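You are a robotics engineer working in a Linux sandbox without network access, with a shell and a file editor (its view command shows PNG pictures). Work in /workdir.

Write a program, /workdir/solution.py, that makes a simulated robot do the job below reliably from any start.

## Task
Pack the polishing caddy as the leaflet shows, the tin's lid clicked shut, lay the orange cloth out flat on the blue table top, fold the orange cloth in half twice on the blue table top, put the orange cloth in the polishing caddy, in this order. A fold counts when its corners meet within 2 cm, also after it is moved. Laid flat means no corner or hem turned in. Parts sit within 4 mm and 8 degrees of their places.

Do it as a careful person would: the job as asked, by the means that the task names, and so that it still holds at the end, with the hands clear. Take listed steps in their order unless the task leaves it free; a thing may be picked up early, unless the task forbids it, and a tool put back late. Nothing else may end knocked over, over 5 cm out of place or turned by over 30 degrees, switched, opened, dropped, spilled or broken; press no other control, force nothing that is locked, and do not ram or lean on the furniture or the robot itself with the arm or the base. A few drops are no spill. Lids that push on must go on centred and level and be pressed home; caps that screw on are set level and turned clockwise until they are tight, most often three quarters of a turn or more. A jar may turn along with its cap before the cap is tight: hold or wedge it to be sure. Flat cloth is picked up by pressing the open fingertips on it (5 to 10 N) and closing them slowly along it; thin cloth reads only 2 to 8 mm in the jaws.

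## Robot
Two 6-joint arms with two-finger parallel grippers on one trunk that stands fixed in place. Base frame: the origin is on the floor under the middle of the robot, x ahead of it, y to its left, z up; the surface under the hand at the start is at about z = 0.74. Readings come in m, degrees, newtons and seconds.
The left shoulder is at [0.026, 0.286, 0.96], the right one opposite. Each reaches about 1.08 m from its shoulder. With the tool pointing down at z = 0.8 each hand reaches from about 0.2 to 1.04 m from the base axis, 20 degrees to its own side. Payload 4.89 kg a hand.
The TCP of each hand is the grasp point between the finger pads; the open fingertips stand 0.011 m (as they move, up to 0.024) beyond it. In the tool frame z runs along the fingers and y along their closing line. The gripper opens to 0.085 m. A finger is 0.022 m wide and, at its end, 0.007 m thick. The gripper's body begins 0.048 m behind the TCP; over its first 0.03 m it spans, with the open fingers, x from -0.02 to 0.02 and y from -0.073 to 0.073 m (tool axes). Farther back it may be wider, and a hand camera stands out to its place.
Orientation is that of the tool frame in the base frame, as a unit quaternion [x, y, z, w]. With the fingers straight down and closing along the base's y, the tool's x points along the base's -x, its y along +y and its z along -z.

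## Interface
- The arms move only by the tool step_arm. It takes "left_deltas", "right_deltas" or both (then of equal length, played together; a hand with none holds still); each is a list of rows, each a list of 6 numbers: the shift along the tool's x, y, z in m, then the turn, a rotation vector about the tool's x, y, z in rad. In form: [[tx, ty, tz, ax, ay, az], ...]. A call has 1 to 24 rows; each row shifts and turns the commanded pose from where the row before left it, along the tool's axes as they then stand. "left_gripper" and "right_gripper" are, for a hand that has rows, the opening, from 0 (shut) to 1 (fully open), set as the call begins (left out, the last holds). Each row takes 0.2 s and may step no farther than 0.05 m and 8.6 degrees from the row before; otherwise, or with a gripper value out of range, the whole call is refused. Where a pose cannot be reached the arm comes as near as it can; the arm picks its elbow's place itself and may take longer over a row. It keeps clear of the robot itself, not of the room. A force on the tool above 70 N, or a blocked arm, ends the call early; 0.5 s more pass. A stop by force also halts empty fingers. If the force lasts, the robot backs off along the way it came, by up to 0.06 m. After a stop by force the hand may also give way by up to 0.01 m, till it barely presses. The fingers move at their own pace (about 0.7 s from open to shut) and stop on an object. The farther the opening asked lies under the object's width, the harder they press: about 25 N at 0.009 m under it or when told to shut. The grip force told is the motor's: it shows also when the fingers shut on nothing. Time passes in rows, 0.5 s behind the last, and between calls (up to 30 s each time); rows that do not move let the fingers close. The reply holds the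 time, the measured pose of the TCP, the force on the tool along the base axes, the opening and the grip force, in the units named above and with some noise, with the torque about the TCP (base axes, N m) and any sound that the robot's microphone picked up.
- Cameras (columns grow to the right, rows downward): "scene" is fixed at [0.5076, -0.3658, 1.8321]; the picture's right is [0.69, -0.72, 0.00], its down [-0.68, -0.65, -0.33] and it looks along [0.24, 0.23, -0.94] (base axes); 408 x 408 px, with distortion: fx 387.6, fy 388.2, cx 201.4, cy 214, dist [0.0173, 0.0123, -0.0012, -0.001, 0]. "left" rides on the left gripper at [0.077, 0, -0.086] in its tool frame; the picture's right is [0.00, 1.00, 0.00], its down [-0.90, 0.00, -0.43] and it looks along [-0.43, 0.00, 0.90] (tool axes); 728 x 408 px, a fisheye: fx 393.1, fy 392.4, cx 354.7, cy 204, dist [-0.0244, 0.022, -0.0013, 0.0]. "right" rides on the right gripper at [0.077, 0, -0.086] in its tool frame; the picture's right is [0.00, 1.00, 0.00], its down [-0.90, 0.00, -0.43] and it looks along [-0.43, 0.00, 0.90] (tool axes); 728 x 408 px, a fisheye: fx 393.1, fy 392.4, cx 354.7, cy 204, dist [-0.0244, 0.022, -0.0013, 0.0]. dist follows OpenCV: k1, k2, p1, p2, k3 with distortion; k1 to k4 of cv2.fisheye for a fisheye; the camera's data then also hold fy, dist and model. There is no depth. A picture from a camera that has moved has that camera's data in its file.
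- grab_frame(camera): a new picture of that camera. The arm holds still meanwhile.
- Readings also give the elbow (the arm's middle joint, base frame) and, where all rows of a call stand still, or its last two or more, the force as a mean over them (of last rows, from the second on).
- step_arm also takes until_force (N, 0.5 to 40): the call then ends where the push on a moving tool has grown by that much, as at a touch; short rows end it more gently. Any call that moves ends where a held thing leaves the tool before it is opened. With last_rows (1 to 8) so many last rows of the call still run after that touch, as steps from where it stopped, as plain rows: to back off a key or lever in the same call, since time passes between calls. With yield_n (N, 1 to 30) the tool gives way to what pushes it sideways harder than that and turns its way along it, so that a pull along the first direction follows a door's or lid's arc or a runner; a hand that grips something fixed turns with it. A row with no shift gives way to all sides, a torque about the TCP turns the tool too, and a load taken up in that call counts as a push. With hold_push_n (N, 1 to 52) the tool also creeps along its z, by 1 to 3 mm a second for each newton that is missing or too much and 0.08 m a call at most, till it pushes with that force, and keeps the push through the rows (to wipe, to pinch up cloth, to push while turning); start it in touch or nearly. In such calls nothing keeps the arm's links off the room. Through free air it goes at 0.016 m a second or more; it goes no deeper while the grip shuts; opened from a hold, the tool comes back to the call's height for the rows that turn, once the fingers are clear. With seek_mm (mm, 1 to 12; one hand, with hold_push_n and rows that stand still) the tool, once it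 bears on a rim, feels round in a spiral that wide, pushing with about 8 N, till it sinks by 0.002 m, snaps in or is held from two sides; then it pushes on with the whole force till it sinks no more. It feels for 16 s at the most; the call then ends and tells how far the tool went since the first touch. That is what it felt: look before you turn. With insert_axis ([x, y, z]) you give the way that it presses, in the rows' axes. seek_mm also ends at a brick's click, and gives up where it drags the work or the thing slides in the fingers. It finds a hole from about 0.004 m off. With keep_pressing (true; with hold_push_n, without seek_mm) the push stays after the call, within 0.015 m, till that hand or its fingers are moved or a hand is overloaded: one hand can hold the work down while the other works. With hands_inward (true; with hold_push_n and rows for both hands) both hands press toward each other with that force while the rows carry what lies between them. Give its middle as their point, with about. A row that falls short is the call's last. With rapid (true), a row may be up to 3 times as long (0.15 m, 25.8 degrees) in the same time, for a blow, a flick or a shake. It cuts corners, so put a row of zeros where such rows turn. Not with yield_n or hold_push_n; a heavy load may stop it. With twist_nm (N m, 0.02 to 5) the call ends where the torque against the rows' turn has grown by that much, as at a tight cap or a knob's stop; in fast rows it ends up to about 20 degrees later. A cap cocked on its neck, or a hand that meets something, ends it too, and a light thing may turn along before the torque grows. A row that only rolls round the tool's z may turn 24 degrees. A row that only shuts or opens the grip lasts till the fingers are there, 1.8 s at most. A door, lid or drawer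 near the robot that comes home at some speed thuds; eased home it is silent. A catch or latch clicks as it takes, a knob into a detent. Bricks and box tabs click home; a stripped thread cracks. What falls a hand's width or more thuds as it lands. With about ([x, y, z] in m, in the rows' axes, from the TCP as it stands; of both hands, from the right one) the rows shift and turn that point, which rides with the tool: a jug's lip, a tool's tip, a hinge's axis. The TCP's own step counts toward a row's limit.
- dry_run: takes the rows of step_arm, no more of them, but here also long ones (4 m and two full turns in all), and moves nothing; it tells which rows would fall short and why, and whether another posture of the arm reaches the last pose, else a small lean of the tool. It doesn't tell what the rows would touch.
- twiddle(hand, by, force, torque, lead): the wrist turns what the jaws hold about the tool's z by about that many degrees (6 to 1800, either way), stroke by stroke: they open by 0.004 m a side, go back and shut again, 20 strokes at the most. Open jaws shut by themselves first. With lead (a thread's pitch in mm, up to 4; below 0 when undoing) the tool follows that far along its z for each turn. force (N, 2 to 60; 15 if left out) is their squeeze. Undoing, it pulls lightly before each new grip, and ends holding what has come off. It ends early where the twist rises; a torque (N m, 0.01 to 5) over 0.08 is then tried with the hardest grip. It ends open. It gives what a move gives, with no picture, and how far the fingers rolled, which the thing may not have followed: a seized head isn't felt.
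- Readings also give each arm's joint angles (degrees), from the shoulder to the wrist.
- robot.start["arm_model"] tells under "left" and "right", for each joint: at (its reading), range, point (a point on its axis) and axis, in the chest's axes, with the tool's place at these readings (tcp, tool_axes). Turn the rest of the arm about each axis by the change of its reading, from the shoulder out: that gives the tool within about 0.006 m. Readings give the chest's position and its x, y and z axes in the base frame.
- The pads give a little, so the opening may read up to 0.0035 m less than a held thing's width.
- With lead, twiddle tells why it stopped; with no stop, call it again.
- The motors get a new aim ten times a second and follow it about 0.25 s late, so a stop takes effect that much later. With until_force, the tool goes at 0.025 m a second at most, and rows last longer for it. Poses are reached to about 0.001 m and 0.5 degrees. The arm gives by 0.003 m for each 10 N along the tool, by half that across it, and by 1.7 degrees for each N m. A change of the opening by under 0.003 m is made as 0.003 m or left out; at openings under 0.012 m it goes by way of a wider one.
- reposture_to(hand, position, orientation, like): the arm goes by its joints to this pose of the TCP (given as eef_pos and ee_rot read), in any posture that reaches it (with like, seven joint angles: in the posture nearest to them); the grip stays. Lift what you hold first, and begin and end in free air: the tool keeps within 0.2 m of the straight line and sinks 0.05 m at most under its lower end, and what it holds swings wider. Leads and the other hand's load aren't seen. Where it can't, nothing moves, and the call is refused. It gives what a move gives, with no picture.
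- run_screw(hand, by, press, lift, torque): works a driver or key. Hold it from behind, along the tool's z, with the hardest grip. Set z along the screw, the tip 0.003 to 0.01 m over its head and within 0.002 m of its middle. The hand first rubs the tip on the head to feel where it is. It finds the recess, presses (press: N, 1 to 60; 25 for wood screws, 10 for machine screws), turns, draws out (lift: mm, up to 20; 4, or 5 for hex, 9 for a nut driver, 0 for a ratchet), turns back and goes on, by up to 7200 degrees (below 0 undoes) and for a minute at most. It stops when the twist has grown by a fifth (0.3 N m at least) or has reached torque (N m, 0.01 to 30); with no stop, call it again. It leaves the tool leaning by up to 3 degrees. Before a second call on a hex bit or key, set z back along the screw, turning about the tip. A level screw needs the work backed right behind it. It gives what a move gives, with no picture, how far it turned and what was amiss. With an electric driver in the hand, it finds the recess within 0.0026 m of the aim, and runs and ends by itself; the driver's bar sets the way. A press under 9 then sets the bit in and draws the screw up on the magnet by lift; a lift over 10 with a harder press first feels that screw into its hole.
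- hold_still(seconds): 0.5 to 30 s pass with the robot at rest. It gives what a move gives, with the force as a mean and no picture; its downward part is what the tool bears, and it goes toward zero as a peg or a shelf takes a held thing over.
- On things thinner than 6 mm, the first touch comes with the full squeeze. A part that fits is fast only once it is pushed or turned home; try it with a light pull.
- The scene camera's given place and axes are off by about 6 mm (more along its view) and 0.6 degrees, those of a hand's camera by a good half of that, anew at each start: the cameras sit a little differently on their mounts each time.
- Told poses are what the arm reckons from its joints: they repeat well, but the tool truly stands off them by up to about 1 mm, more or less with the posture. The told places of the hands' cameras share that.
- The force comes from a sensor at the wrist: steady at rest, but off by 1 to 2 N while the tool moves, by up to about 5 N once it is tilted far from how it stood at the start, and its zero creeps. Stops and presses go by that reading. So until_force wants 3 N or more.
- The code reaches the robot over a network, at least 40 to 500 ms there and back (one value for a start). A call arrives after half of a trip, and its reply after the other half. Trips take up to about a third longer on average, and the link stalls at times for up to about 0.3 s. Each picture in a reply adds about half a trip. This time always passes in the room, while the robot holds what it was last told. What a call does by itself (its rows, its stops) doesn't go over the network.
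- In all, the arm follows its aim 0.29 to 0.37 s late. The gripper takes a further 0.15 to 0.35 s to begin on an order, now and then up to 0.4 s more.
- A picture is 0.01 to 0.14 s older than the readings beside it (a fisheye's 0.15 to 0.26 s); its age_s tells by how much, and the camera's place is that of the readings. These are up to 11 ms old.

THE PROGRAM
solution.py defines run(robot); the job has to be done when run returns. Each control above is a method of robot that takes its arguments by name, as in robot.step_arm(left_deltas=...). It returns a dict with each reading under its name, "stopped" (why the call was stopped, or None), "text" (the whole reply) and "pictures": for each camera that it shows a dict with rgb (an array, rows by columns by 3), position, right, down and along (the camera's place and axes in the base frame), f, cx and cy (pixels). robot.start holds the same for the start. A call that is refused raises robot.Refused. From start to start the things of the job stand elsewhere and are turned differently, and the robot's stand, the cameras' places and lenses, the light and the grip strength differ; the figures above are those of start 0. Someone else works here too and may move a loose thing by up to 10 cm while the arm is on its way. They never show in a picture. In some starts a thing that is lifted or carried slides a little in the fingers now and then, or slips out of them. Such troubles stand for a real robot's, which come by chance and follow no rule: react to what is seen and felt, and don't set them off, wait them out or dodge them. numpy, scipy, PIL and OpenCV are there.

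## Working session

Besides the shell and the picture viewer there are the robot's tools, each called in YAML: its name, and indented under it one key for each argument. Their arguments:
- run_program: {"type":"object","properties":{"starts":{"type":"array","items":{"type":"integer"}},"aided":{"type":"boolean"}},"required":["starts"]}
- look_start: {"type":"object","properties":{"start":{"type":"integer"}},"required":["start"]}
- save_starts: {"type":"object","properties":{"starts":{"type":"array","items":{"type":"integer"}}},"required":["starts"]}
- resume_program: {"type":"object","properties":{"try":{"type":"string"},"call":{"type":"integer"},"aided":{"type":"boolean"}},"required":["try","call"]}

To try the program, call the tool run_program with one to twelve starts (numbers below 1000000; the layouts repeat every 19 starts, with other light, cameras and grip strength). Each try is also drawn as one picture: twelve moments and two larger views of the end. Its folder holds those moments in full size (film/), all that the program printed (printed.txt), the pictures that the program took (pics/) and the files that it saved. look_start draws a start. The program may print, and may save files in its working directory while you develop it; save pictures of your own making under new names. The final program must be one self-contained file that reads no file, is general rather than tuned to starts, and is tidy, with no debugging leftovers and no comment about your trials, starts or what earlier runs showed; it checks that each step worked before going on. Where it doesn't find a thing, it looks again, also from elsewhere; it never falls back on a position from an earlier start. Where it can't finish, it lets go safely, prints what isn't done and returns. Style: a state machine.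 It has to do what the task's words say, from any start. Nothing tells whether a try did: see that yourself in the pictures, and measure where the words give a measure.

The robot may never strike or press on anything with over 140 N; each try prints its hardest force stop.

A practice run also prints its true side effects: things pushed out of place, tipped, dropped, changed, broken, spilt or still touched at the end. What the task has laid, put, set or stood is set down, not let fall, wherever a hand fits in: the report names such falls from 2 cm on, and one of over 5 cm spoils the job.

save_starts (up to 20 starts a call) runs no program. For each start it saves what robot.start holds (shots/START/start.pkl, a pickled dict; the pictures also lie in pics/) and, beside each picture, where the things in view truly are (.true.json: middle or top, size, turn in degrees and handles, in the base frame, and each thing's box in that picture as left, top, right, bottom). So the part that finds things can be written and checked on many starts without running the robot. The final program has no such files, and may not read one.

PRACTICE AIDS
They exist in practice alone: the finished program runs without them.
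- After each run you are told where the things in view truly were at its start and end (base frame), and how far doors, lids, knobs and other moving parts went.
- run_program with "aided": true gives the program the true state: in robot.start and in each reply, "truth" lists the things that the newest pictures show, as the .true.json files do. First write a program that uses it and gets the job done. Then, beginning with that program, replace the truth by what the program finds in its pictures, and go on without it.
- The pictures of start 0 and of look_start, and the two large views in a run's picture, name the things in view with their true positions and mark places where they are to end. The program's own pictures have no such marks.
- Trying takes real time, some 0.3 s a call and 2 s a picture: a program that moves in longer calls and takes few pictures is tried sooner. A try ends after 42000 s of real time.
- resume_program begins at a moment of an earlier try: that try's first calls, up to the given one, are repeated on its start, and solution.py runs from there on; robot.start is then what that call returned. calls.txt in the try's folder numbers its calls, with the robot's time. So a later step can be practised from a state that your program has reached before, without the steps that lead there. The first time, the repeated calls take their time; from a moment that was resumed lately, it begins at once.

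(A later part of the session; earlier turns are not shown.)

```bash
cd /workdir && cat src/folding.py
```

```text
# ---------------------------------------------------------------- the cloth's shapes and the hands' paths

SHEET, STRIP, PACKET = range(3)   # the cloth after no, one and two folds
SIZES = {SHEET: (CLOTH, CLOTH, 0.016), STRIP: (CLOTH, CLOTH / 2, 0.028), PACKET: (CLOTH / 2, CLOTH / 2, 0.036)}
BEARING, TILT = 84, 55            # how a hand comes along the table's edge to what hangs over it
OFF_EDGE = 0.0175                 # how far before that edge its fingertips are
STRIP_OUT, CORNER_OUT = 0.024, 0.035    # how far the strip's end and the packet's open corner hang over that edge
STRIP_LENGTH = 0.319              # the strip is longer than the sheet, as the first fold draws it smooth
WIDEST_STRIP = 0.169              # a strip that is wider on average has hems that do not meet
FOUR_PLIES = 0.0036               # the least that the jaws read on the packet's four plies
Clamp = namedtuple("Clamp", "tip middle diagonal length roll")      # where and how the packet's open corner is held


def sides(corners):
    return np.roll(corners, -1, 0) - corners


def has_shape(cloth, shape):
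    """Whether the outline is a rectangle of the size that the cloth has after that many folds."""
    length, width, slack = SIZES[shape]
    errors = np.r_[np.sort(norm(sides(cloth.corners))) - [width, width, length, length],
                   norm(cloth.corners[:2] - cloth.corners[2:]) - np.hypot(length, width)]
    return abs(errors).max() < slack and abs(cloth.area - length * width) < slack * (length + width)


def hems(corners):
    """The sides of an outline that look most like a whole hem: as long as one, and square at both ends."""
    runs = sides(corners)
    ways = runs / norm(runs)[:, None]
    slant = abs((ways * np.roll(ways, 1, 0)).sum(1))
    cost = abs(norm(runs) - CLOTH) / 0.03 + 3 * (slant + np.roll(slant, -1)) + 2 * (corners + runs / 2)[:, 0]
    return [(corners[k], corners[k] + runs[k]) for k in np.argsort(cost) if cost[k] < cost.min() + 1]


def strip_ends(corners):
    """The near end and the far end of the strip, each from right to left."""
    return [end[np.argsort(end[:, 1])] for end in np.split(corners[np.argsort(corners[:, 0])], 2)]


def lay_curve(length, drag, rest, count):
    """How a hand lays down cloth that hangs this long: the share still to go, the distance from the end, the height."""
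    return [(s, drag * s ** 3 + length * s ** 2, rest + (length + 0.004 - rest) * s) for s in np.linspace(1, 0, count)]


def slanted(tip, bearing, tilt, yaw):
    """The shut fingertips at tip, pointing along bearing and tilted that far from straight down."""
    return pose_at(tip, yaw, toward(bearing) * tilt, TIP)


def tip_of(pose):
    return placed(Z * TIP, pose)


def pointing(pose):
    return unit(flat(axes(pose)[:, 2]))


def parted(pose, opening):
    """The pose at which the lower fingertip, at this opening, stands where it does in the shut pose."""
    _, line, along = axes(pose).T
    return shifted(pose, line * np.sign(line[2]) * opening / 2 + along * (TIP - tip_reach(opening)))


def dipped(poses, opening, back=0.0):
    """Open hands with the upper finger just over the cloth, the lower one far under it, and this far back from it."""
    dip = opening * np.sin(np.radians(TILT)) - 0.024
    return {h: shifted(parted(pose, opening), -Z * dip - pointing(pose) * back) for h, pose in poses.items()}


def page_turn(edge, near, far, last_tilt):
    """Waypoints on which both hands carry the strip's overhanging end over to its far end."""
    along, waypoints = unit((far - near).sum(0)), [{} for _ in range(25)]
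    across = np.cross(Z, along)
    for hand, side, corner, goal, height in zip(("right", "left"), (1, -1), near, far, (0.105, 0.12)):
        start = np.array([edge - OFF_EDGE, corner[1] + side * 0.018, TABLE + 0.008])
        beyond, inset = (start - goal) @ along + CLOTH + 0.013 - 0.0035 * side, (start - corner) @ across - 0.004 * (side > 0)
        end = at(goal - along * beyond + across * inset, TABLE + 0.014)
        for waypoint, t in zip(waypoints, np.linspace(0, 1, len(waypoints))):
            bearing = side * (BEARING + (180 - 2 * BEARING) * t)
            share = 0.25 * (1 - np.cos(np.pi * t)) + 0.5 * t
            rise = np.interp(share, [0, 0.1, 0.25, 0.5, 0.65, 0.8, 0.92, 1], [0, 0.3, 0.6, 1, 0.865, 0.62, 0.335, 0])
            tip = start + (end - start) * share + (Z * height + across * side * 0.002) * rise
            waypoint[hand] = slanted(tip, bearing, TILT + (last_tilt - TILT) * t, bearing + 90 - side * 180 * t)
    return waypoints


def dangling(clamp, tip, angle, bend, tilt):
    """The waypoint of the hand that holds the packet's corner, turned by angle and bent down along the diagonal."""
    yaw = BEARING + clamp.roll
    frame = turn(angle) @ spin(np.cross(Z, clamp.diagonal) * bend) @ axes(slanted(tip, BEARING, tilt, yaw))
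    return {"right": pose_of(tip, frame, yaw + angle, TIP)}


class Pinches:
    """Two pinches on the cloth that move as if they sat on one bar."""

    def __init__(self, poses):
        self.middle = at(np.mean([tip_of(pose) for pose in poses.values()], 0), TABLE + 0.002)
        self.places = {h: (flat(tip_of(pose) - self.middle), pose[3]) for h, pose in poses.items()}

    def at(self, middle, angle=0.0, lean=(0.0, 0.0), left_lean=None):
        leans = {"right": lean, "left": lean if left_lean is None else left_lean}
        return {h: pose_at(middle + turn(angle) @ place, yaw + angle, leans[h], TIP) for h, (place, yaw) in self.places.items()}


# ---------------------------------------------------------------- folding

class Folding(Worker):
    """The steps that lay the cloth flat, fold it twice and put it in the tray."""

    def __init__(self, robot):
        super().__init__(robot)
        self.shape = None         # the shape that the cloth was last given
        self.open_corner = None   # where the packet's four free corners lie
        self.clamp = self.angle = None
        self.spreads, self.bite = 0, 0.022

    # -------- planning

    def roomiest(self, options, waypoints_of, opening, *but, enough=0.012):
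        """The first option whose waypoints have room to spare, or else the one with the most room."""
        best = (-np.inf, None)
        for option in options:
            room = self.margin(waypoints_of(option), opening, *but)
            if room > enough:
                return option
            best = max(best, (room, option), key=lambda pair: pair[0])
        if best[0] < -0.01:
            raise Trouble("there is no room to handle the cloth")
        return best[1]

    def leftmost(self, farthest):
        """The y up to which other things take up the table, as far out as this x."""
        posts = self.scene.posts("cloth")
        posts = posts[posts[:, 0] < farthest]
        return np.max(posts[:, 1] + posts[:, 2], initial=-0.5)

    def lay_path(self, clamp, angle, first_tilt, last_tilt):
        """Waypoints that lay the hanging packet along a diagonal of the tray; the last one is clear of it."""
        way = turn(angle) @ clamp.diagonal
        end = on_caddy(self.scene.caddy, [0, TRAY, TABLE]) + turn(angle) @ flat(clamp.tip - clamp.middle) + way * 0.006
        return [dangling(clamp, end + way * ahead + Z * height, angle, 15 * share, last_tilt + (first_tilt - last_tilt) * share)
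                for share, ahead, height in lay_curve(clamp.length, 0.035, 0.022, 15) + [(0.0, -self.bite - 0.014, 0.034)]]

    def plan_lay(self, clamps):
        """Of the ways to hold the packet and the tray's four corners, the handiest; it should not hang by the bottles."""
        def cost(option):
            clamp, angle, _, last_tilt = option
            way = wrap(heading(clamp.diagonal) + angle - self.scene.caddy[2] - 45)
            return abs(angle + 45) + 4 * abs(wrap(way, 90)) + 5 * (40 - last_tilt) + 20 * (clamp.roll > 0) + 200 * (abs(way) < 45)

        ways = np.add.outer(np.arange(45, 360, 90), (0, 8, -8)).ravel()
        angles = wrap(self.scene.caddy[2] + ways - heading(clamps[0].diagonal) + 70) - 70
        options = [(clamp, angle, *tilts) for clamp, angle, tilts in product(clamps, angles, ((55, 40), (40, 25), (40, 12)))]
        return self.roomiest(sorted(options, key=cost), lambda option: self.lay_path(*option)[::3], 0.022, "caddy", enough=0.006)

    # -------- handling

    def pinch(self, points, line, yaw, opening, force):
        """Presses both hands' open fingertips on the cloth, shuts them along the line and lifts a little."""
        arms, yaw = self.arms, yaw + wrap(heading(line) - 90 - yaw, 180)
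        poses = {h: pose_at(at(point, TABLE + 0.005), yaw, back=tip_reach(opening)) for h, point in points.items()}
        self.hop({h: shifted(pose, Z * 0.02) for h, pose in poses.items()}, opening)
        arms.rest()
        zero = np.mean([arms.force(h)[2] for h in HANDS])
        arms.go({h: shifted(pose, flat(arms.aim[h] - arms.measured(h))) for h, pose in poses.items()}, step=0.01)
        arms.stay(HANDS, 4, hold_push_n=force + float(np.clip(zero, -2, 2)))
        arms.nudge(HANDS, Z * (TIP - tip_reach(opening)) / 2, grip=0)
        arms.stay(HANDS, 2)
        pinches = Pinches({h: np.r_[arms.measured(h)[:3], poses[h][3:]] for h in HANDS})
        arms.nudge(HANDS, Z * 0.03, step=0.015)
        arms.rest()
        self.check_hold(*HANDS)
        return pinches

    def hem_middles(self, ends, yaw):
        """Each hand looks at a hem from over its middle, where the errors at its two ends cancel."""
        self.hop({h: overlook(pair.mean(0), 0.32, yaw) for h, pair in ends.items()}, 0.04)
        middles = {}
        for hand, pair in ends.items():
            cloth = find_cloth([self.look(hand)], pair.mean(0))
            seen = cloth and np.array([cloth.exact[np.argmin(norm(cloth.exact - end))] for end in pair])
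            if cloth is None or norm(seen - pair).max() > 0.02:
                raise Trouble("the cloth is not where it was")
            middles[hand] = seen.mean(0)
        return middles

    def check_hold(self, *hands):
        if min(self.arms.width(h) for h in hands) < 0.001:
            raise Trouble("the fingers did not get the cloth")

    def release(self, inward, away):
        """Opens the pinches toward the cloth, so that the outer fingers stay where they are, and backs away."""
        arms = self.arms
        lines = {h: axes(arms.aim[h])[:, 1] * np.sign(axes(arms.aim[h])[:, 1] @ inward) for h in HANDS}
        arms.move(*[{h: shifted(arms.aim[h], lines[h] * 0.005 * k) for h in HANDS} for k in (1, 2, 3, 3, 3)], grip=0.03)
        arms.go(*[{h: shifted(arms.aim[h], Z * up - inward * out) for h in HANDS}
                  for out, up in ((away, 0.02), (away + 0.01, 0.06))], step=0.015)
        arms.go({h: raised(arms.aim[h], CRUISE) for h in HANDS})

    def slide(self, poses, opening, **options):
        """Presses the left fingertips lightly on the cloth at the first pose and takes it along through the others."""
        arms = self.arms
        self.hop({"left": shifted(poses[0], Z * 0.025)}, opening)
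        arms.go({"left": shifted(poses[0], Z * 0.012)})
        arms.rest()
        push = float(max(1.0, 4 + arms.force("left")[2]))
        arms.move({"left": shifted(poses[0], -Z * 0.006)}, until_force=3, step=0.004)
        arms.stay(["left"], 2, hold_push_n=push)
        level = arms.aim["left"][2] - poses[0][2]
        arms.go(*[{"left": shifted(pose, Z * level)} for pose in poses[1:] + poses[-1:]], hold_push_n=push, **options)
        arms.nudge(["left"], Z * 0.06, step=0.02)

    def clamp_overhang(self, poses, opening, back):
        """Slips the lower fingers under cloth that hangs over the table's edge, lifts it and shuts the upper ones on it."""
        arms = self.arms
        self.hop(dipped(poses, opening, back), opening)
        arms.go(dipped(poses, opening), step=0.012)
        arms.go({h: parted(pose, opening) for h, pose in poses.items()}, step=0.008)
        for width in (0.042, 0.026, 0.013, 0.0):
            closer = {h: parted(pose, max(width, 0.003)) for h, pose in poses.items()}
            if not arms.move(closer, grip=width):
                arms.go(closer, grip=width)
        arms.stay(poses, 2)
        self.check_hold(*poses)

    def unclamp(self, hands, opening):
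        self.arms.move(*[{h: parted(self.arms.aim[h], opening) for h in hands}] * 2, grip=opening)

    # -------- states

    def inspect_cloth(self, middle=None, height=0.46, yaw=0):
        """Looks at the cloth and names the step that its shape and place call for."""
        scene = self.scene
        cloth = self.view_cloth(scene.cloth.corners.mean(0) if middle is None else middle, height, yaw)
        if scene.in_tray(cloth.corners.mean(0), 0.0):
            return "check_all"
        if has_shape(cloth, SHEET):
            self.shape = SHEET
            return "fold_once"
        if self.shape is None or not has_shape(cloth, self.shape):
            return "spread"
        if self.shape == STRIP:
            if cloth.area > WIDEST_STRIP * CLOTH:
                return "spread"
            near, far = strip_ends(cloth.corners)
            overhang, askew = scene.edge + STRIP_LENGTH - far[:, 0].mean(), heading((far - near).sum(0))
            return "fold_again" if abs(overhang - STRIP_OUT) < 0.007 and abs(askew) < 4 else "pull_strip"
        self.open_corner = cloth.corners[np.argmin(norm(cloth.corners - self.open_corner))]
        askew = wrap(heading(self.open_corner - cloth.corners.mean(0)) + 150)
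        return "take_packet" if abs(scene.edge - CORNER_OUT - self.open_corner[0]) < 0.007 and abs(askew) < 22 else "swing_packet"

    def spread(self):
        """Takes both ends of a hem, lets the cloth hang from them and lays it out, far side first."""
        arms, scene, choices = self.arms, self.scene, hems(self.scene.cloth.exact)
        if self.spreads >= 5:
            return None
        if self.shape == STRIP:
            choices = [min(choices, key=lambda hem: hem[0][1] + hem[1][1])]
        hem, self.shape = choices[self.spreads % len(choices)], None
        self.spreads += 1
        inward = np.cross(Z, unit(hem[1] - hem[0]))
        right, left = sorted(hem, key=lambda corner: corner[1] + 0.2 * corner[0])
        along, length = unit(left - right), CLOTH - 0.036
        points = {"right": right + along * 0.0165 + inward * 0.0135, "left": left - along * 0.0165 + inward * 0.0145}
        pinches, angle = self.pinch(points, inward, 0, 0.04, 6), wrap(90 - heading(along))
        x = max(scene.edge + 0.03, 0.45) + 0.032
        end = np.array([x, max(0.08, self.leftmost(x + 0.34) + 0.2), TABLE])
        up = at(np.minimum(pinches.middle + inward * 0.07, [0.66, 1, 1]), TABLE + 0.27)
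        hang = end + (X + Z) * (length + 0.03)
        arms.go(*[pinches.at(up + (hang - up) * t, angle * (0.15 + 0.85 * t), X * 28 * t) for t in np.linspace(0, 1, 13)], step=0.03)
        self.check_hold(*HANDS)
        arms.go(*[pinches.at(end + X * ahead + Z * height, angle, X * 28)
                  for _, ahead, height in lay_curve(length, 0.03, 0.008, 18)], step=0.035)
        self.release(X, 0.03)
        return self.inspect_cloth(end + X * 0.13)

    def fold_once(self):
        """Lifts the cloth by its middle line, so that the halves hang together, and lays it down as a strip."""
        arms, scene, corners = self.arms, self.scene, self.scene.cloth.exact
        a, b, c, d = np.roll(corners, -np.argmin(corners @ (X + Y)), 0)
        along, length = unit(c + d - a - b), CLOTH / 2 - 0.025
        across, middles = np.cross(along, Z), self.hem_middles({"right": np.array([a, b]), "left": np.array([c, d])}, heading(along))
        points = {"right": middles["right"] + along * 0.017 - across * 0.004, "left": middles["left"] - along * 0.017 - across * 0.0054}
        pinches, angle = self.pinch(points, across, 90, 0.05, 8), -heading(along)
        x = max(scene.edge + 0.03, 0.40) + 0.16
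        end = np.array([x, max(0.04, self.leftmost(x + 0.2) + 0.13) - 0.042 + length, TABLE])
        arms.go(pinches.at(pinches.middle + Z * (length + 0.04)), step=0.025)
        arms.go(pinches.at(end - Y * (length + 0.06) + Z * (length + 0.035), angle, -Y * 16), step=0.025)
        arms.rest()
        self.check_hold(*HANDS)
        arms.go(*[pinches.at(end - Y * ahead + Z * height, angle, -Y * (33 - 17 * share), -Y * (55 - 39 * share))
                  for share, ahead, height in lay_curve(length, 0.04, 0.012, 14)], step=0.025)
        self.release(-Y, 0.01)
        self.shape = STRIP
        return self.inspect_cloth(end - Y * 0.06, 0.34, 90)

    def pull_strip(self):
        """Slides the strip till its near end hangs over the table's edge, where both hands have room."""
        edge, (near, far) = self.scene.edge, strip_ends(self.scene.cloth.corners)
        along = unit((far - near).sum(0))

        def turning(lane):
            return page_turn(edge, *strip_ends(rectangle(0, CLOTH, lane, lane + CLOTH / 2, TABLE) + X * (edge - STRIP_OUT)), 50)[::2]

        lane = self.roomiest(max(0.13, 0.56 - edge) + np.arange(0, 0.121, 0.02), turning, 0.018)
        goal = np.array([edge - STRIP_OUT + 0.15, lane + CLOTH / 4, TABLE + 0.003])
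        self.slide([pose_at(at(far.mean(0) - along * (STRIP_LENGTH - 0.15), goal[2]), heading(along), back=tip_reach(FULL)),
                    pose_at(goal, back=tip_reach(FULL))], FULL, step=0.012)
        return self.inspect_cloth(goal, 0.34, 90)

    def fold_again(self):
        """Clamps both plies of the overhanging end from either side and turns it over like a page."""
        arms, edge, (near, far) = self.arms, self.scene.edge, strip_ends(self.scene.cloth.exact)
        tilt = self.roomiest((50, 45, 40), lambda tilt: page_turn(edge, near, far, tilt)[::2], 0.018)
        first, *rest = page_turn(edge, near, far, tilt)
        self.clamp_overhang(first, 0.076, 0.05)
        arms.go(*rest, angle=8.5)
        self.unclamp(HANDS, 0.018)
        arms.go({h: shifted(arms.aim[h], -pointing(arms.aim[h]) * 0.042) for h in HANDS}, step=0.012)
        arms.nudge(HANDS, Z * 0.09)
        self.shape, self.open_corner = PACKET, far[0]
        return self.inspect_cloth(far.mean(0) - X * CLOTH / 4, 0.34, 90)

    def swing_packet(self):
        """With one fingertip, turns the packet and brings its open corner over the table's edge."""
        edge, corner = self.scene.edge, self.open_corner
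        out = unit(corner - self.scene.cloth.corners.mean(0))
        angle, pivot = wrap(-150 - heading(out)), corner - out * 0.15
        finger = at(corner - out * max(0.052, 1.2 * (edge + 0.01 - corner[0])), TABLE + 0.005)
        turned = pivot + turn(angle) @ (corner - pivot)
        shift = X * (edge - CORNER_OUT - turned[0]) + Y * max(0.0, max(0.15, 0.58 - edge) - turned[1])
        yaw = wrap(heading(out) + 90 + angle / 2, 180) - angle / 2
        self.slide([pose_at(pivot + turn(angle * t) @ (finger - pivot) + shift * t ** 3, yaw + angle * t, back=TIP)
                    for t in np.linspace(0, 1, 19)], 0.0, angle=8.5)
        self.open_corner = turned + shift
        return self.inspect_cloth(self.open_corner - toward(-150) * 0.11, 0.34, 0)

    def take_packet(self):
        """Clamps all four free corners at once, deeper if the jaws read too thin for that, and lifts the packet by them."""
        arms, corner = self.arms, self.open_corner
        diagonal = unit(self.scene.cloth.corners.mean(0) - corner)
        tip, middle = np.array([self.scene.edge - OFF_EDGE, corner[1] + self.bite, TABLE + 0.006]), corner + diagonal * 0.111
        length = (middle - tip) @ diagonal + 0.111
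        clamp = self.plan_lay([Clamp(tip, middle, diagonal, length, roll) for roll in (-90, 90)])[0]
        tilt = self.roomiest((55, 50, 45), lambda tilt: [dipped(dangling(clamp, tip, 0, 0, tilt), 0.068, 0.055)], 0.068)
        self.park("left")
        poses = dangling(clamp, tip, 0, 0, tilt)
        self.clamp_overhang(poses, 0.068, 0.031 + self.bite)
        if arms.width("right") < FOUR_PLIES and self.bite < 0.035:
            self.unclamp(["right"], 0.068)
            arms.go(dipped(poses, 0.068), dipped(poses, 0.068, 0.031 + self.bite), step=0.012)
            self.bite += 0.008
            return self.inspect_cloth(middle, 0.34, 0)
        arms.go(*[dangling(clamp, tip + diagonal * length * 0.7 * t * t + Z * (length + 0.06) * t, 0, 15 * t, tilt + (TILT - tilt) * t)
                  for t in np.linspace(0, 1, 10)[1:]])
        self.check_hold("right")
        self.clamp, self.angle = clamp, 0.0
        return "carry_packet"

    def carry_packet(self):
        """Carries the packet over the tray; the other hand then looks whether the caddy is still there."""
        arms, scene, clamp = self.arms, self.scene, self.clamp
        plan = self.plan_lay([clamp])
        angle, tilt, z = plan[1] - self.angle, plan[2], TABLE + clamp.length + 0.13
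        start, end = at(tip_of(arms.aim["right"]), z), at(tip_of(self.lay_path(*plan)[0]["right"]), z)
        middle = np.minimum((start + end) / 2, [0.68, 1, 2])
        way = [dangling(clamp, (1 - t) ** 2 * start + 2 * t * (1 - t) * middle + t * t * (end + unit(middle - end) * 0.03),
                        self.angle + angle * t, 15, TILT + (tilt - TILT) * t - 25 * np.sin(np.pi * t) * (abs(angle) > 100))
               for t in np.linspace(0, 1, 12)]
        arms.go(*[{"right": arms.reach["right"].nearest(waypoint["right"])} for waypoint in way])
        self.angle, before = plan[1], scene.caddy
        for yaw in (-90, -60):
            self.hop({"left": overlook(before, 0.55, yaw, 35)})
            view = self.look("left")
            view.hide(placed(hand_points(0.0), arms.aim["right"]))
            view.hide_colour("cloth")
            if scene.update_caddy([view]):
                break
        self.park("left")
        return "lay_packet" if norm((scene.caddy - before) * [1, 1, 0.002]) < 0.012 else "carry_packet"

    def lay_packet(self):
        """Lays the packet in the tray, and draws the lower finger out along the diagonal."""
        arms, plan = self.arms, self.plan_lay([self.clamp])
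        if abs(plan[1] - self.angle) > 20:
            return "carry_packet"
        first, *rest, out = self.lay_path(*plan)
        arms.go({"right": arms.reach["right"].nearest(shifted(first["right"], Z * 0.035))})
        arms.rest()
        self.check_hold("right")
        arms.go(first, *rest, step=0.025)
        self.unclamp(["right"], 0.022)
        pose = parted(out["right"], 0.022)
        arms.go({"right": pose}, step=0.008)
        arms.go({"right": arms.reach["right"].nearest(np.r_[pose[:3] + Z * 0.08, pose[3], pose[4:] * 0.6])}, step=0.02)
        return "check_all"
```

```bash
cd /workdir && cat dev/e19.py && cat build.sh && wc -l src/*.py && cat src/job.py
```

```text
# ---- cloth-only experiment
V={}
def dump(J,name):
    S=J.scene
    pickle.dump(dict(edge=S.edge,caddy=S.caddy,cloth=tuple(S.cloth),leaflet=S.leaflet,cameras=J.cameras,shape=J.shape,open_corner=J.open_corner,aim=J.arms.aim,state=name,calls=J.robot.calls),open(f'state_{name}_{J.robot.calls}.pkl','wb'))
def clear(J):
    A=J.arms; T=J.robot.T; P=sorted([np.array(T[n]['centre']) for n in PARTS if n in T],key=lambda p:-p[1]); lim=0.55
    for p in P:
        if p[0]>J.scene.edge+0.46 or p[1]>lim or A.reach['left'].spare(pose_at(at(p-Y*0.05,0.88)))<0.005: continue
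        a=pose_at(at(p-Y*0.05,TABLE+0.006),90,back=TIP); b=shifted(a,Y*(lim+0.02-p[1])); b[0]=min(b[0],0.85)
        A.move(*[{'left':w} for w in (shifted(a,Z*0.11),a,b,shifted(b,Z*0.11))],grip=0.018,step=0.035)
    J.scene.parts={}; J.scene.packed=list(PARTS); J.scene.place_caddy(Fit(at(J.scene.caddy,TABLE),turn(J.scene.caddy[2]),1,99))

def snap(J,tag,*cams):
    spy=J.robot; old=spy.state; spy.state=tag; J.arms.rest()
    for c in cams: spy.grab_frame(c)
    spy.cloth('   SNAP '+tag); spy.state=old
def end(J):
    J.park('left'); J.hop({"right": overlook(on_caddy(J.scene.caddy,[0,TRAY,TABLE]), 0.26, 0)}); snap(J,'end','right'); J.robot.cloth('   END')
Job.check_all=end

def tolerant(J,*w,**k):
    for _ in range(3):
        if J.arms.move(*w,**k): return
        log('   stopped; going on'); d=[norm((x['right']-J.arms.aim['right'])[:3]) for x in w]; w=w[int(np.argmin(d)):]
def curve(clamp,end,angle,T,rest,last_tilt=40,count=15):
    way=turn(angle)@clamp.diagonal; L=clamp.length; out=[]; B=T['B']
    for s in np.linspace(1,0,count):
        ahead=L*s**T.get('p',2)+T.get('d3',0.035)*s**3+T.get('dm',0)*np.clip((s-0.2)/0.45,0,1)
        k=min(1,s/T.get('hold',0.45)) if B>15 else s
        out.append(dangling(clamp,end+way*ahead+Z*(rest+(L+0.004-rest)*s),angle+T.get('chi',0)*min(1,s/0.4),B*k,last_tilt+(TILT-last_tilt)*k))
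    return out
def lift(clamp,tip,angle,T,tilt):
    B=T['B']; way=turn(angle)@clamp.diagonal; L=clamp.length; out=[]
    for t in np.linspace(0,1,14)[1:]:
        k=min(1,t/0.4) if B>15 else t
        out.append(dangling(clamp,tip+way*L*(0.85*t**1.4 if B>15 else 0.7*t*t)+Z*(L+0.05)*t,angle-(0.4*B*k if B>15 and angle==0 else 0),B*k,tilt+(TILT-tilt)*k))
    return out
def lay_path(J,clamp,angle,first_tilt,last_tilt):
    way = turn(angle) @ clamp.diagonal
    end = on_caddy(J.scene.caddy, [0, TRAY, TABLE]) + turn(angle) @ flat(clamp.tip - clamp.middle) + way * 0.006
    return curve(clamp,end,angle,V['T'][0],0.022,last_tilt)+[dangling(clamp,end-way*(J.bite+0.014)+Z*0.034,angle,0,last_tilt)]
def take_packet(J):
    dump(J,'take_packet'); spy=J.robot; spy.state='take_packet'; log('== take_packet call',spy.calls); spy.cloth('   BEFORE')
    arms, corner = J.arms, J.open_corner
    diagonal = unit(J.scene.cloth.corners.mean(0) - corner)
    tip, middle = np.array([J.scene.edge - OFF_EDGE, corner[1] + J.bite, TABLE + 0.006]), corner + diagonal * 0.111
    length = (middle - tip) @ diagonal + 0.111
    clamp = J.plan_lay([Clamp(tip, middle, diagonal, length, roll) for roll in (-90, 90)])[0]; tilt=55
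    J.park("left")
    J.clamp_overhang(dangling(clamp, tip, 0, 0, tilt), 0.068, 0.031 + J.bite)
    w=lift(clamp,tip,0,V['T'][0],tilt); log('lift margin',J.margin(w[3:],0.0)); tolerant(J,*w)
    angle=-85; centre=np.array([0.66,-0.02,TABLE]); end=centre+turn(angle)@flat(tip-middle)
    for n,T in enumerate(V['T']):
        w=curve(clamp,end,angle,T,0.018); log('TRIAL',n,T,J.margin(w,0.0))
        tolerant(J,{'right':shifted(w[0]['right'],Z*0.035)})
        if n==0: J.hop({'left':overlook(centre,0.40,-105,36)}); snap(J,'hang','left')
        else: arms.rest()
        tolerant(J,*w[:8],step=0.025)
        if n<3: snap(J,f'mid{n}','left')
        tolerant(J,*w[8:],step=0.025); snap(J,f'laid{n}','left')
        tolerant(J,*lift(clamp,end+Z*0.018,angle,V['T'][(n+1)%len(V['T'])],40))
    J.park('left'); J.clamp=clamp; spy.state='lay_packet'
    plan=J.plan_lay([clamp]); first,*rest,out=J.lay_path(*plan)
    a,b=tip_of(arms.aim['right']),tip_of(first['right']); B=V['T'][0]['B']
    w=[dangling(clamp,at(a+(b-a)*t,b[2]+0.06+0.06*np.sin(np.pi*t)**0.5),angle+(plan[1]-angle)*t,B,TILT) for t in np.linspace(0,1,12)]
    log('carry margin',J.margin(w,0.0)); tolerant(J,*[{'right':arms.reach['right'].nearest(x['right'])} for x in w],{'right':shifted(first['right'],Z*0.035)})
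    arms.rest(); tolerant(J,first,*rest,step=0.025)
    J.unclamp(["right"], 0.022)
    pose = parted(out["right"], 0.022)
    arms.go({"right": pose}, step=0.008)
    arms.go({"right": arms.reach["right"].nearest(np.r_[pose[:3] + Z * 0.08, pose[3], pose[4:] * 0.6])}, step=0.02)
    return "check_all"
Job.take_packet=take_packet; Job.lay_path=lay_path
def play(J,state):
    for _ in range(11):
        state=getattr(J,state)()
        if state is None or state=='spread' and J.spreads: break
def run(robot):
    k=KEYS[round(float(robot.start['pictures']['scene']['position'].sum()),4)]; V.update(VARS[k]); log('VAR',V); globals().update(V.get('G',{}))
    spy=Spy(robot); J=spy.job=Job(spy); S=J.scene
    J.cameras={h:{a:np.array(b) for a,b in c.items()} for h,c in CAMS[k].items()}; S.edge=0.46; S.caddy=np.array([0.789,-0.351,21.]); S.leaflet=np.array(LEAFLET)
    C=np.array(spy.T['orange cloth']['corners']); S.cloth=Cloth(C,C,.06,True)
    clear(J); play(J,'inspect_cloth')
#!/bin/sh
# build.sh [extra files]: concatenates the sources into solution.py
cd /workdir; cat src/motion.py src/pack.py src/vision.py src/finders.py src/scene.py src/packing.py src/folding.py src/job.py "$@" > solution.py
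python3 -m py_compile solution.py && wc solution.py
   32 src/cloth0.py
  178 src/finders.py
  399 src/folding.py
   84 src/job.py
  274 src/motion.py
   36 src/pack.py
  361 src/packing.py
  159 src/scene.py
  289 src/vision.py
 1812 total


# ---------------------------------------------------------------- the whole job

MOST_STEPS, MOST_TROUBLES = 90, 10


class Job(Packing, Folding):
    """The state machine: each state is a method that returns the name of the next one, or None at the end."""

    def __init__(self, robot):
        super().__init__(robot)
        self.troubles, self.checks, self.stowed = 0, 0, False

    def let_everything_go(self):
        """Lowers what the hands hold till it rests, opens them and takes them up."""
        arms = self.arms
        for hand in HANDS:
            if self.grip is not None and hand == self.plan.hand or 0.001 < arms.width(hand) < 0.012:
                arms.nudge([hand], Z * min(0.0, TABLE + 0.012 - tip_of(arms.aim[hand])[2]), until_force=4, step=0.02)
        self.grip = None
        for hand in HANDS:
            arms.stay([hand], grip=min(FULL, arms.width(hand) + 0.025))
        for hand in HANDS:
            arms.move({hand: raised(arms.aim[hand], CRUISE)}, step=0.025)

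    def recover(self):
        """Frees the hands after a step has failed, so that the work can go on from a new look at the table."""
        self.arms.rest()
        if self.grip is not None and not self.still_holding():
            self.scene.parts.pop(self.name)
            self.grip = None
        if self.grip is not None and self.troubles % 3:
            return "set_down"
        self.let_everything_go()
        return "survey"

    def check_all(self):
        """Looks into the caddy, from more sides if need be, to see that everything is in its place."""
        scene, views, seen = self.scene, [], {TIN}
        self.checks += 1
        self.park("left")
        for yaw in (0, 70, -70):
            self.hop({"right": overlook(scene.caddy, 0.34, yaw)})
            views.append(self.look("right"))
            bare = copy(views[-1])
            bare.hide_colour("cloth")
            scene.update_caddy([bare])
            seen |= {name for name in PARTS if name not in seen and sure(fit_seat(views[-1:], scene.caddy, name), 0.65)}
            cloth = find_cloth(views, scene.caddy)
            scene.cloth = cloth or scene.cloth
            self.stowed = bool(cloth and has_shape(cloth, PACKET) and scene.in_tray(cloth.corners, 0.012))
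            if self.stowed and len(seen) == len(PARTS):
                break
        scene.packed = [name for name in scene.packed if name in seen]
        return "fetch" if scene.loose() and self.checks < 3 else None

    def undone(self):
        tasks = {f"the {name} is not in its place": name in self.scene.packed for name in PARTS}
        tasks.update({"the cloth is not laid flat": self.shape is not None, "the cloth is not folded twice": self.shape == PACKET,
                      "the cloth does not lie folded in the caddy": self.stowed})
        return [task for task, done in tasks.items() if not done]

    def run(self):
        state = "survey"
        for _ in range(MOST_STEPS):
            try:
                state = getattr(self, state)()
            except Exception as trouble:
                print(f"{state} failed: {trouble}")
                state, self.troubles = "recover", self.troubles + 1
            if state is None or self.troubles > MOST_TROUBLES:
                break
        try:
            if state is not None:
                self.let_everything_go()
            self.park(*HANDS)
        except (Trouble, self.robot.Refused) as trouble:
            print(f"The hands are not parked: {trouble}")
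        print("Not done: " + "; ".join(self.undone()) + "." if self.undone() else "The job is done.")


def run(robot):
    Job(robot).run()
```

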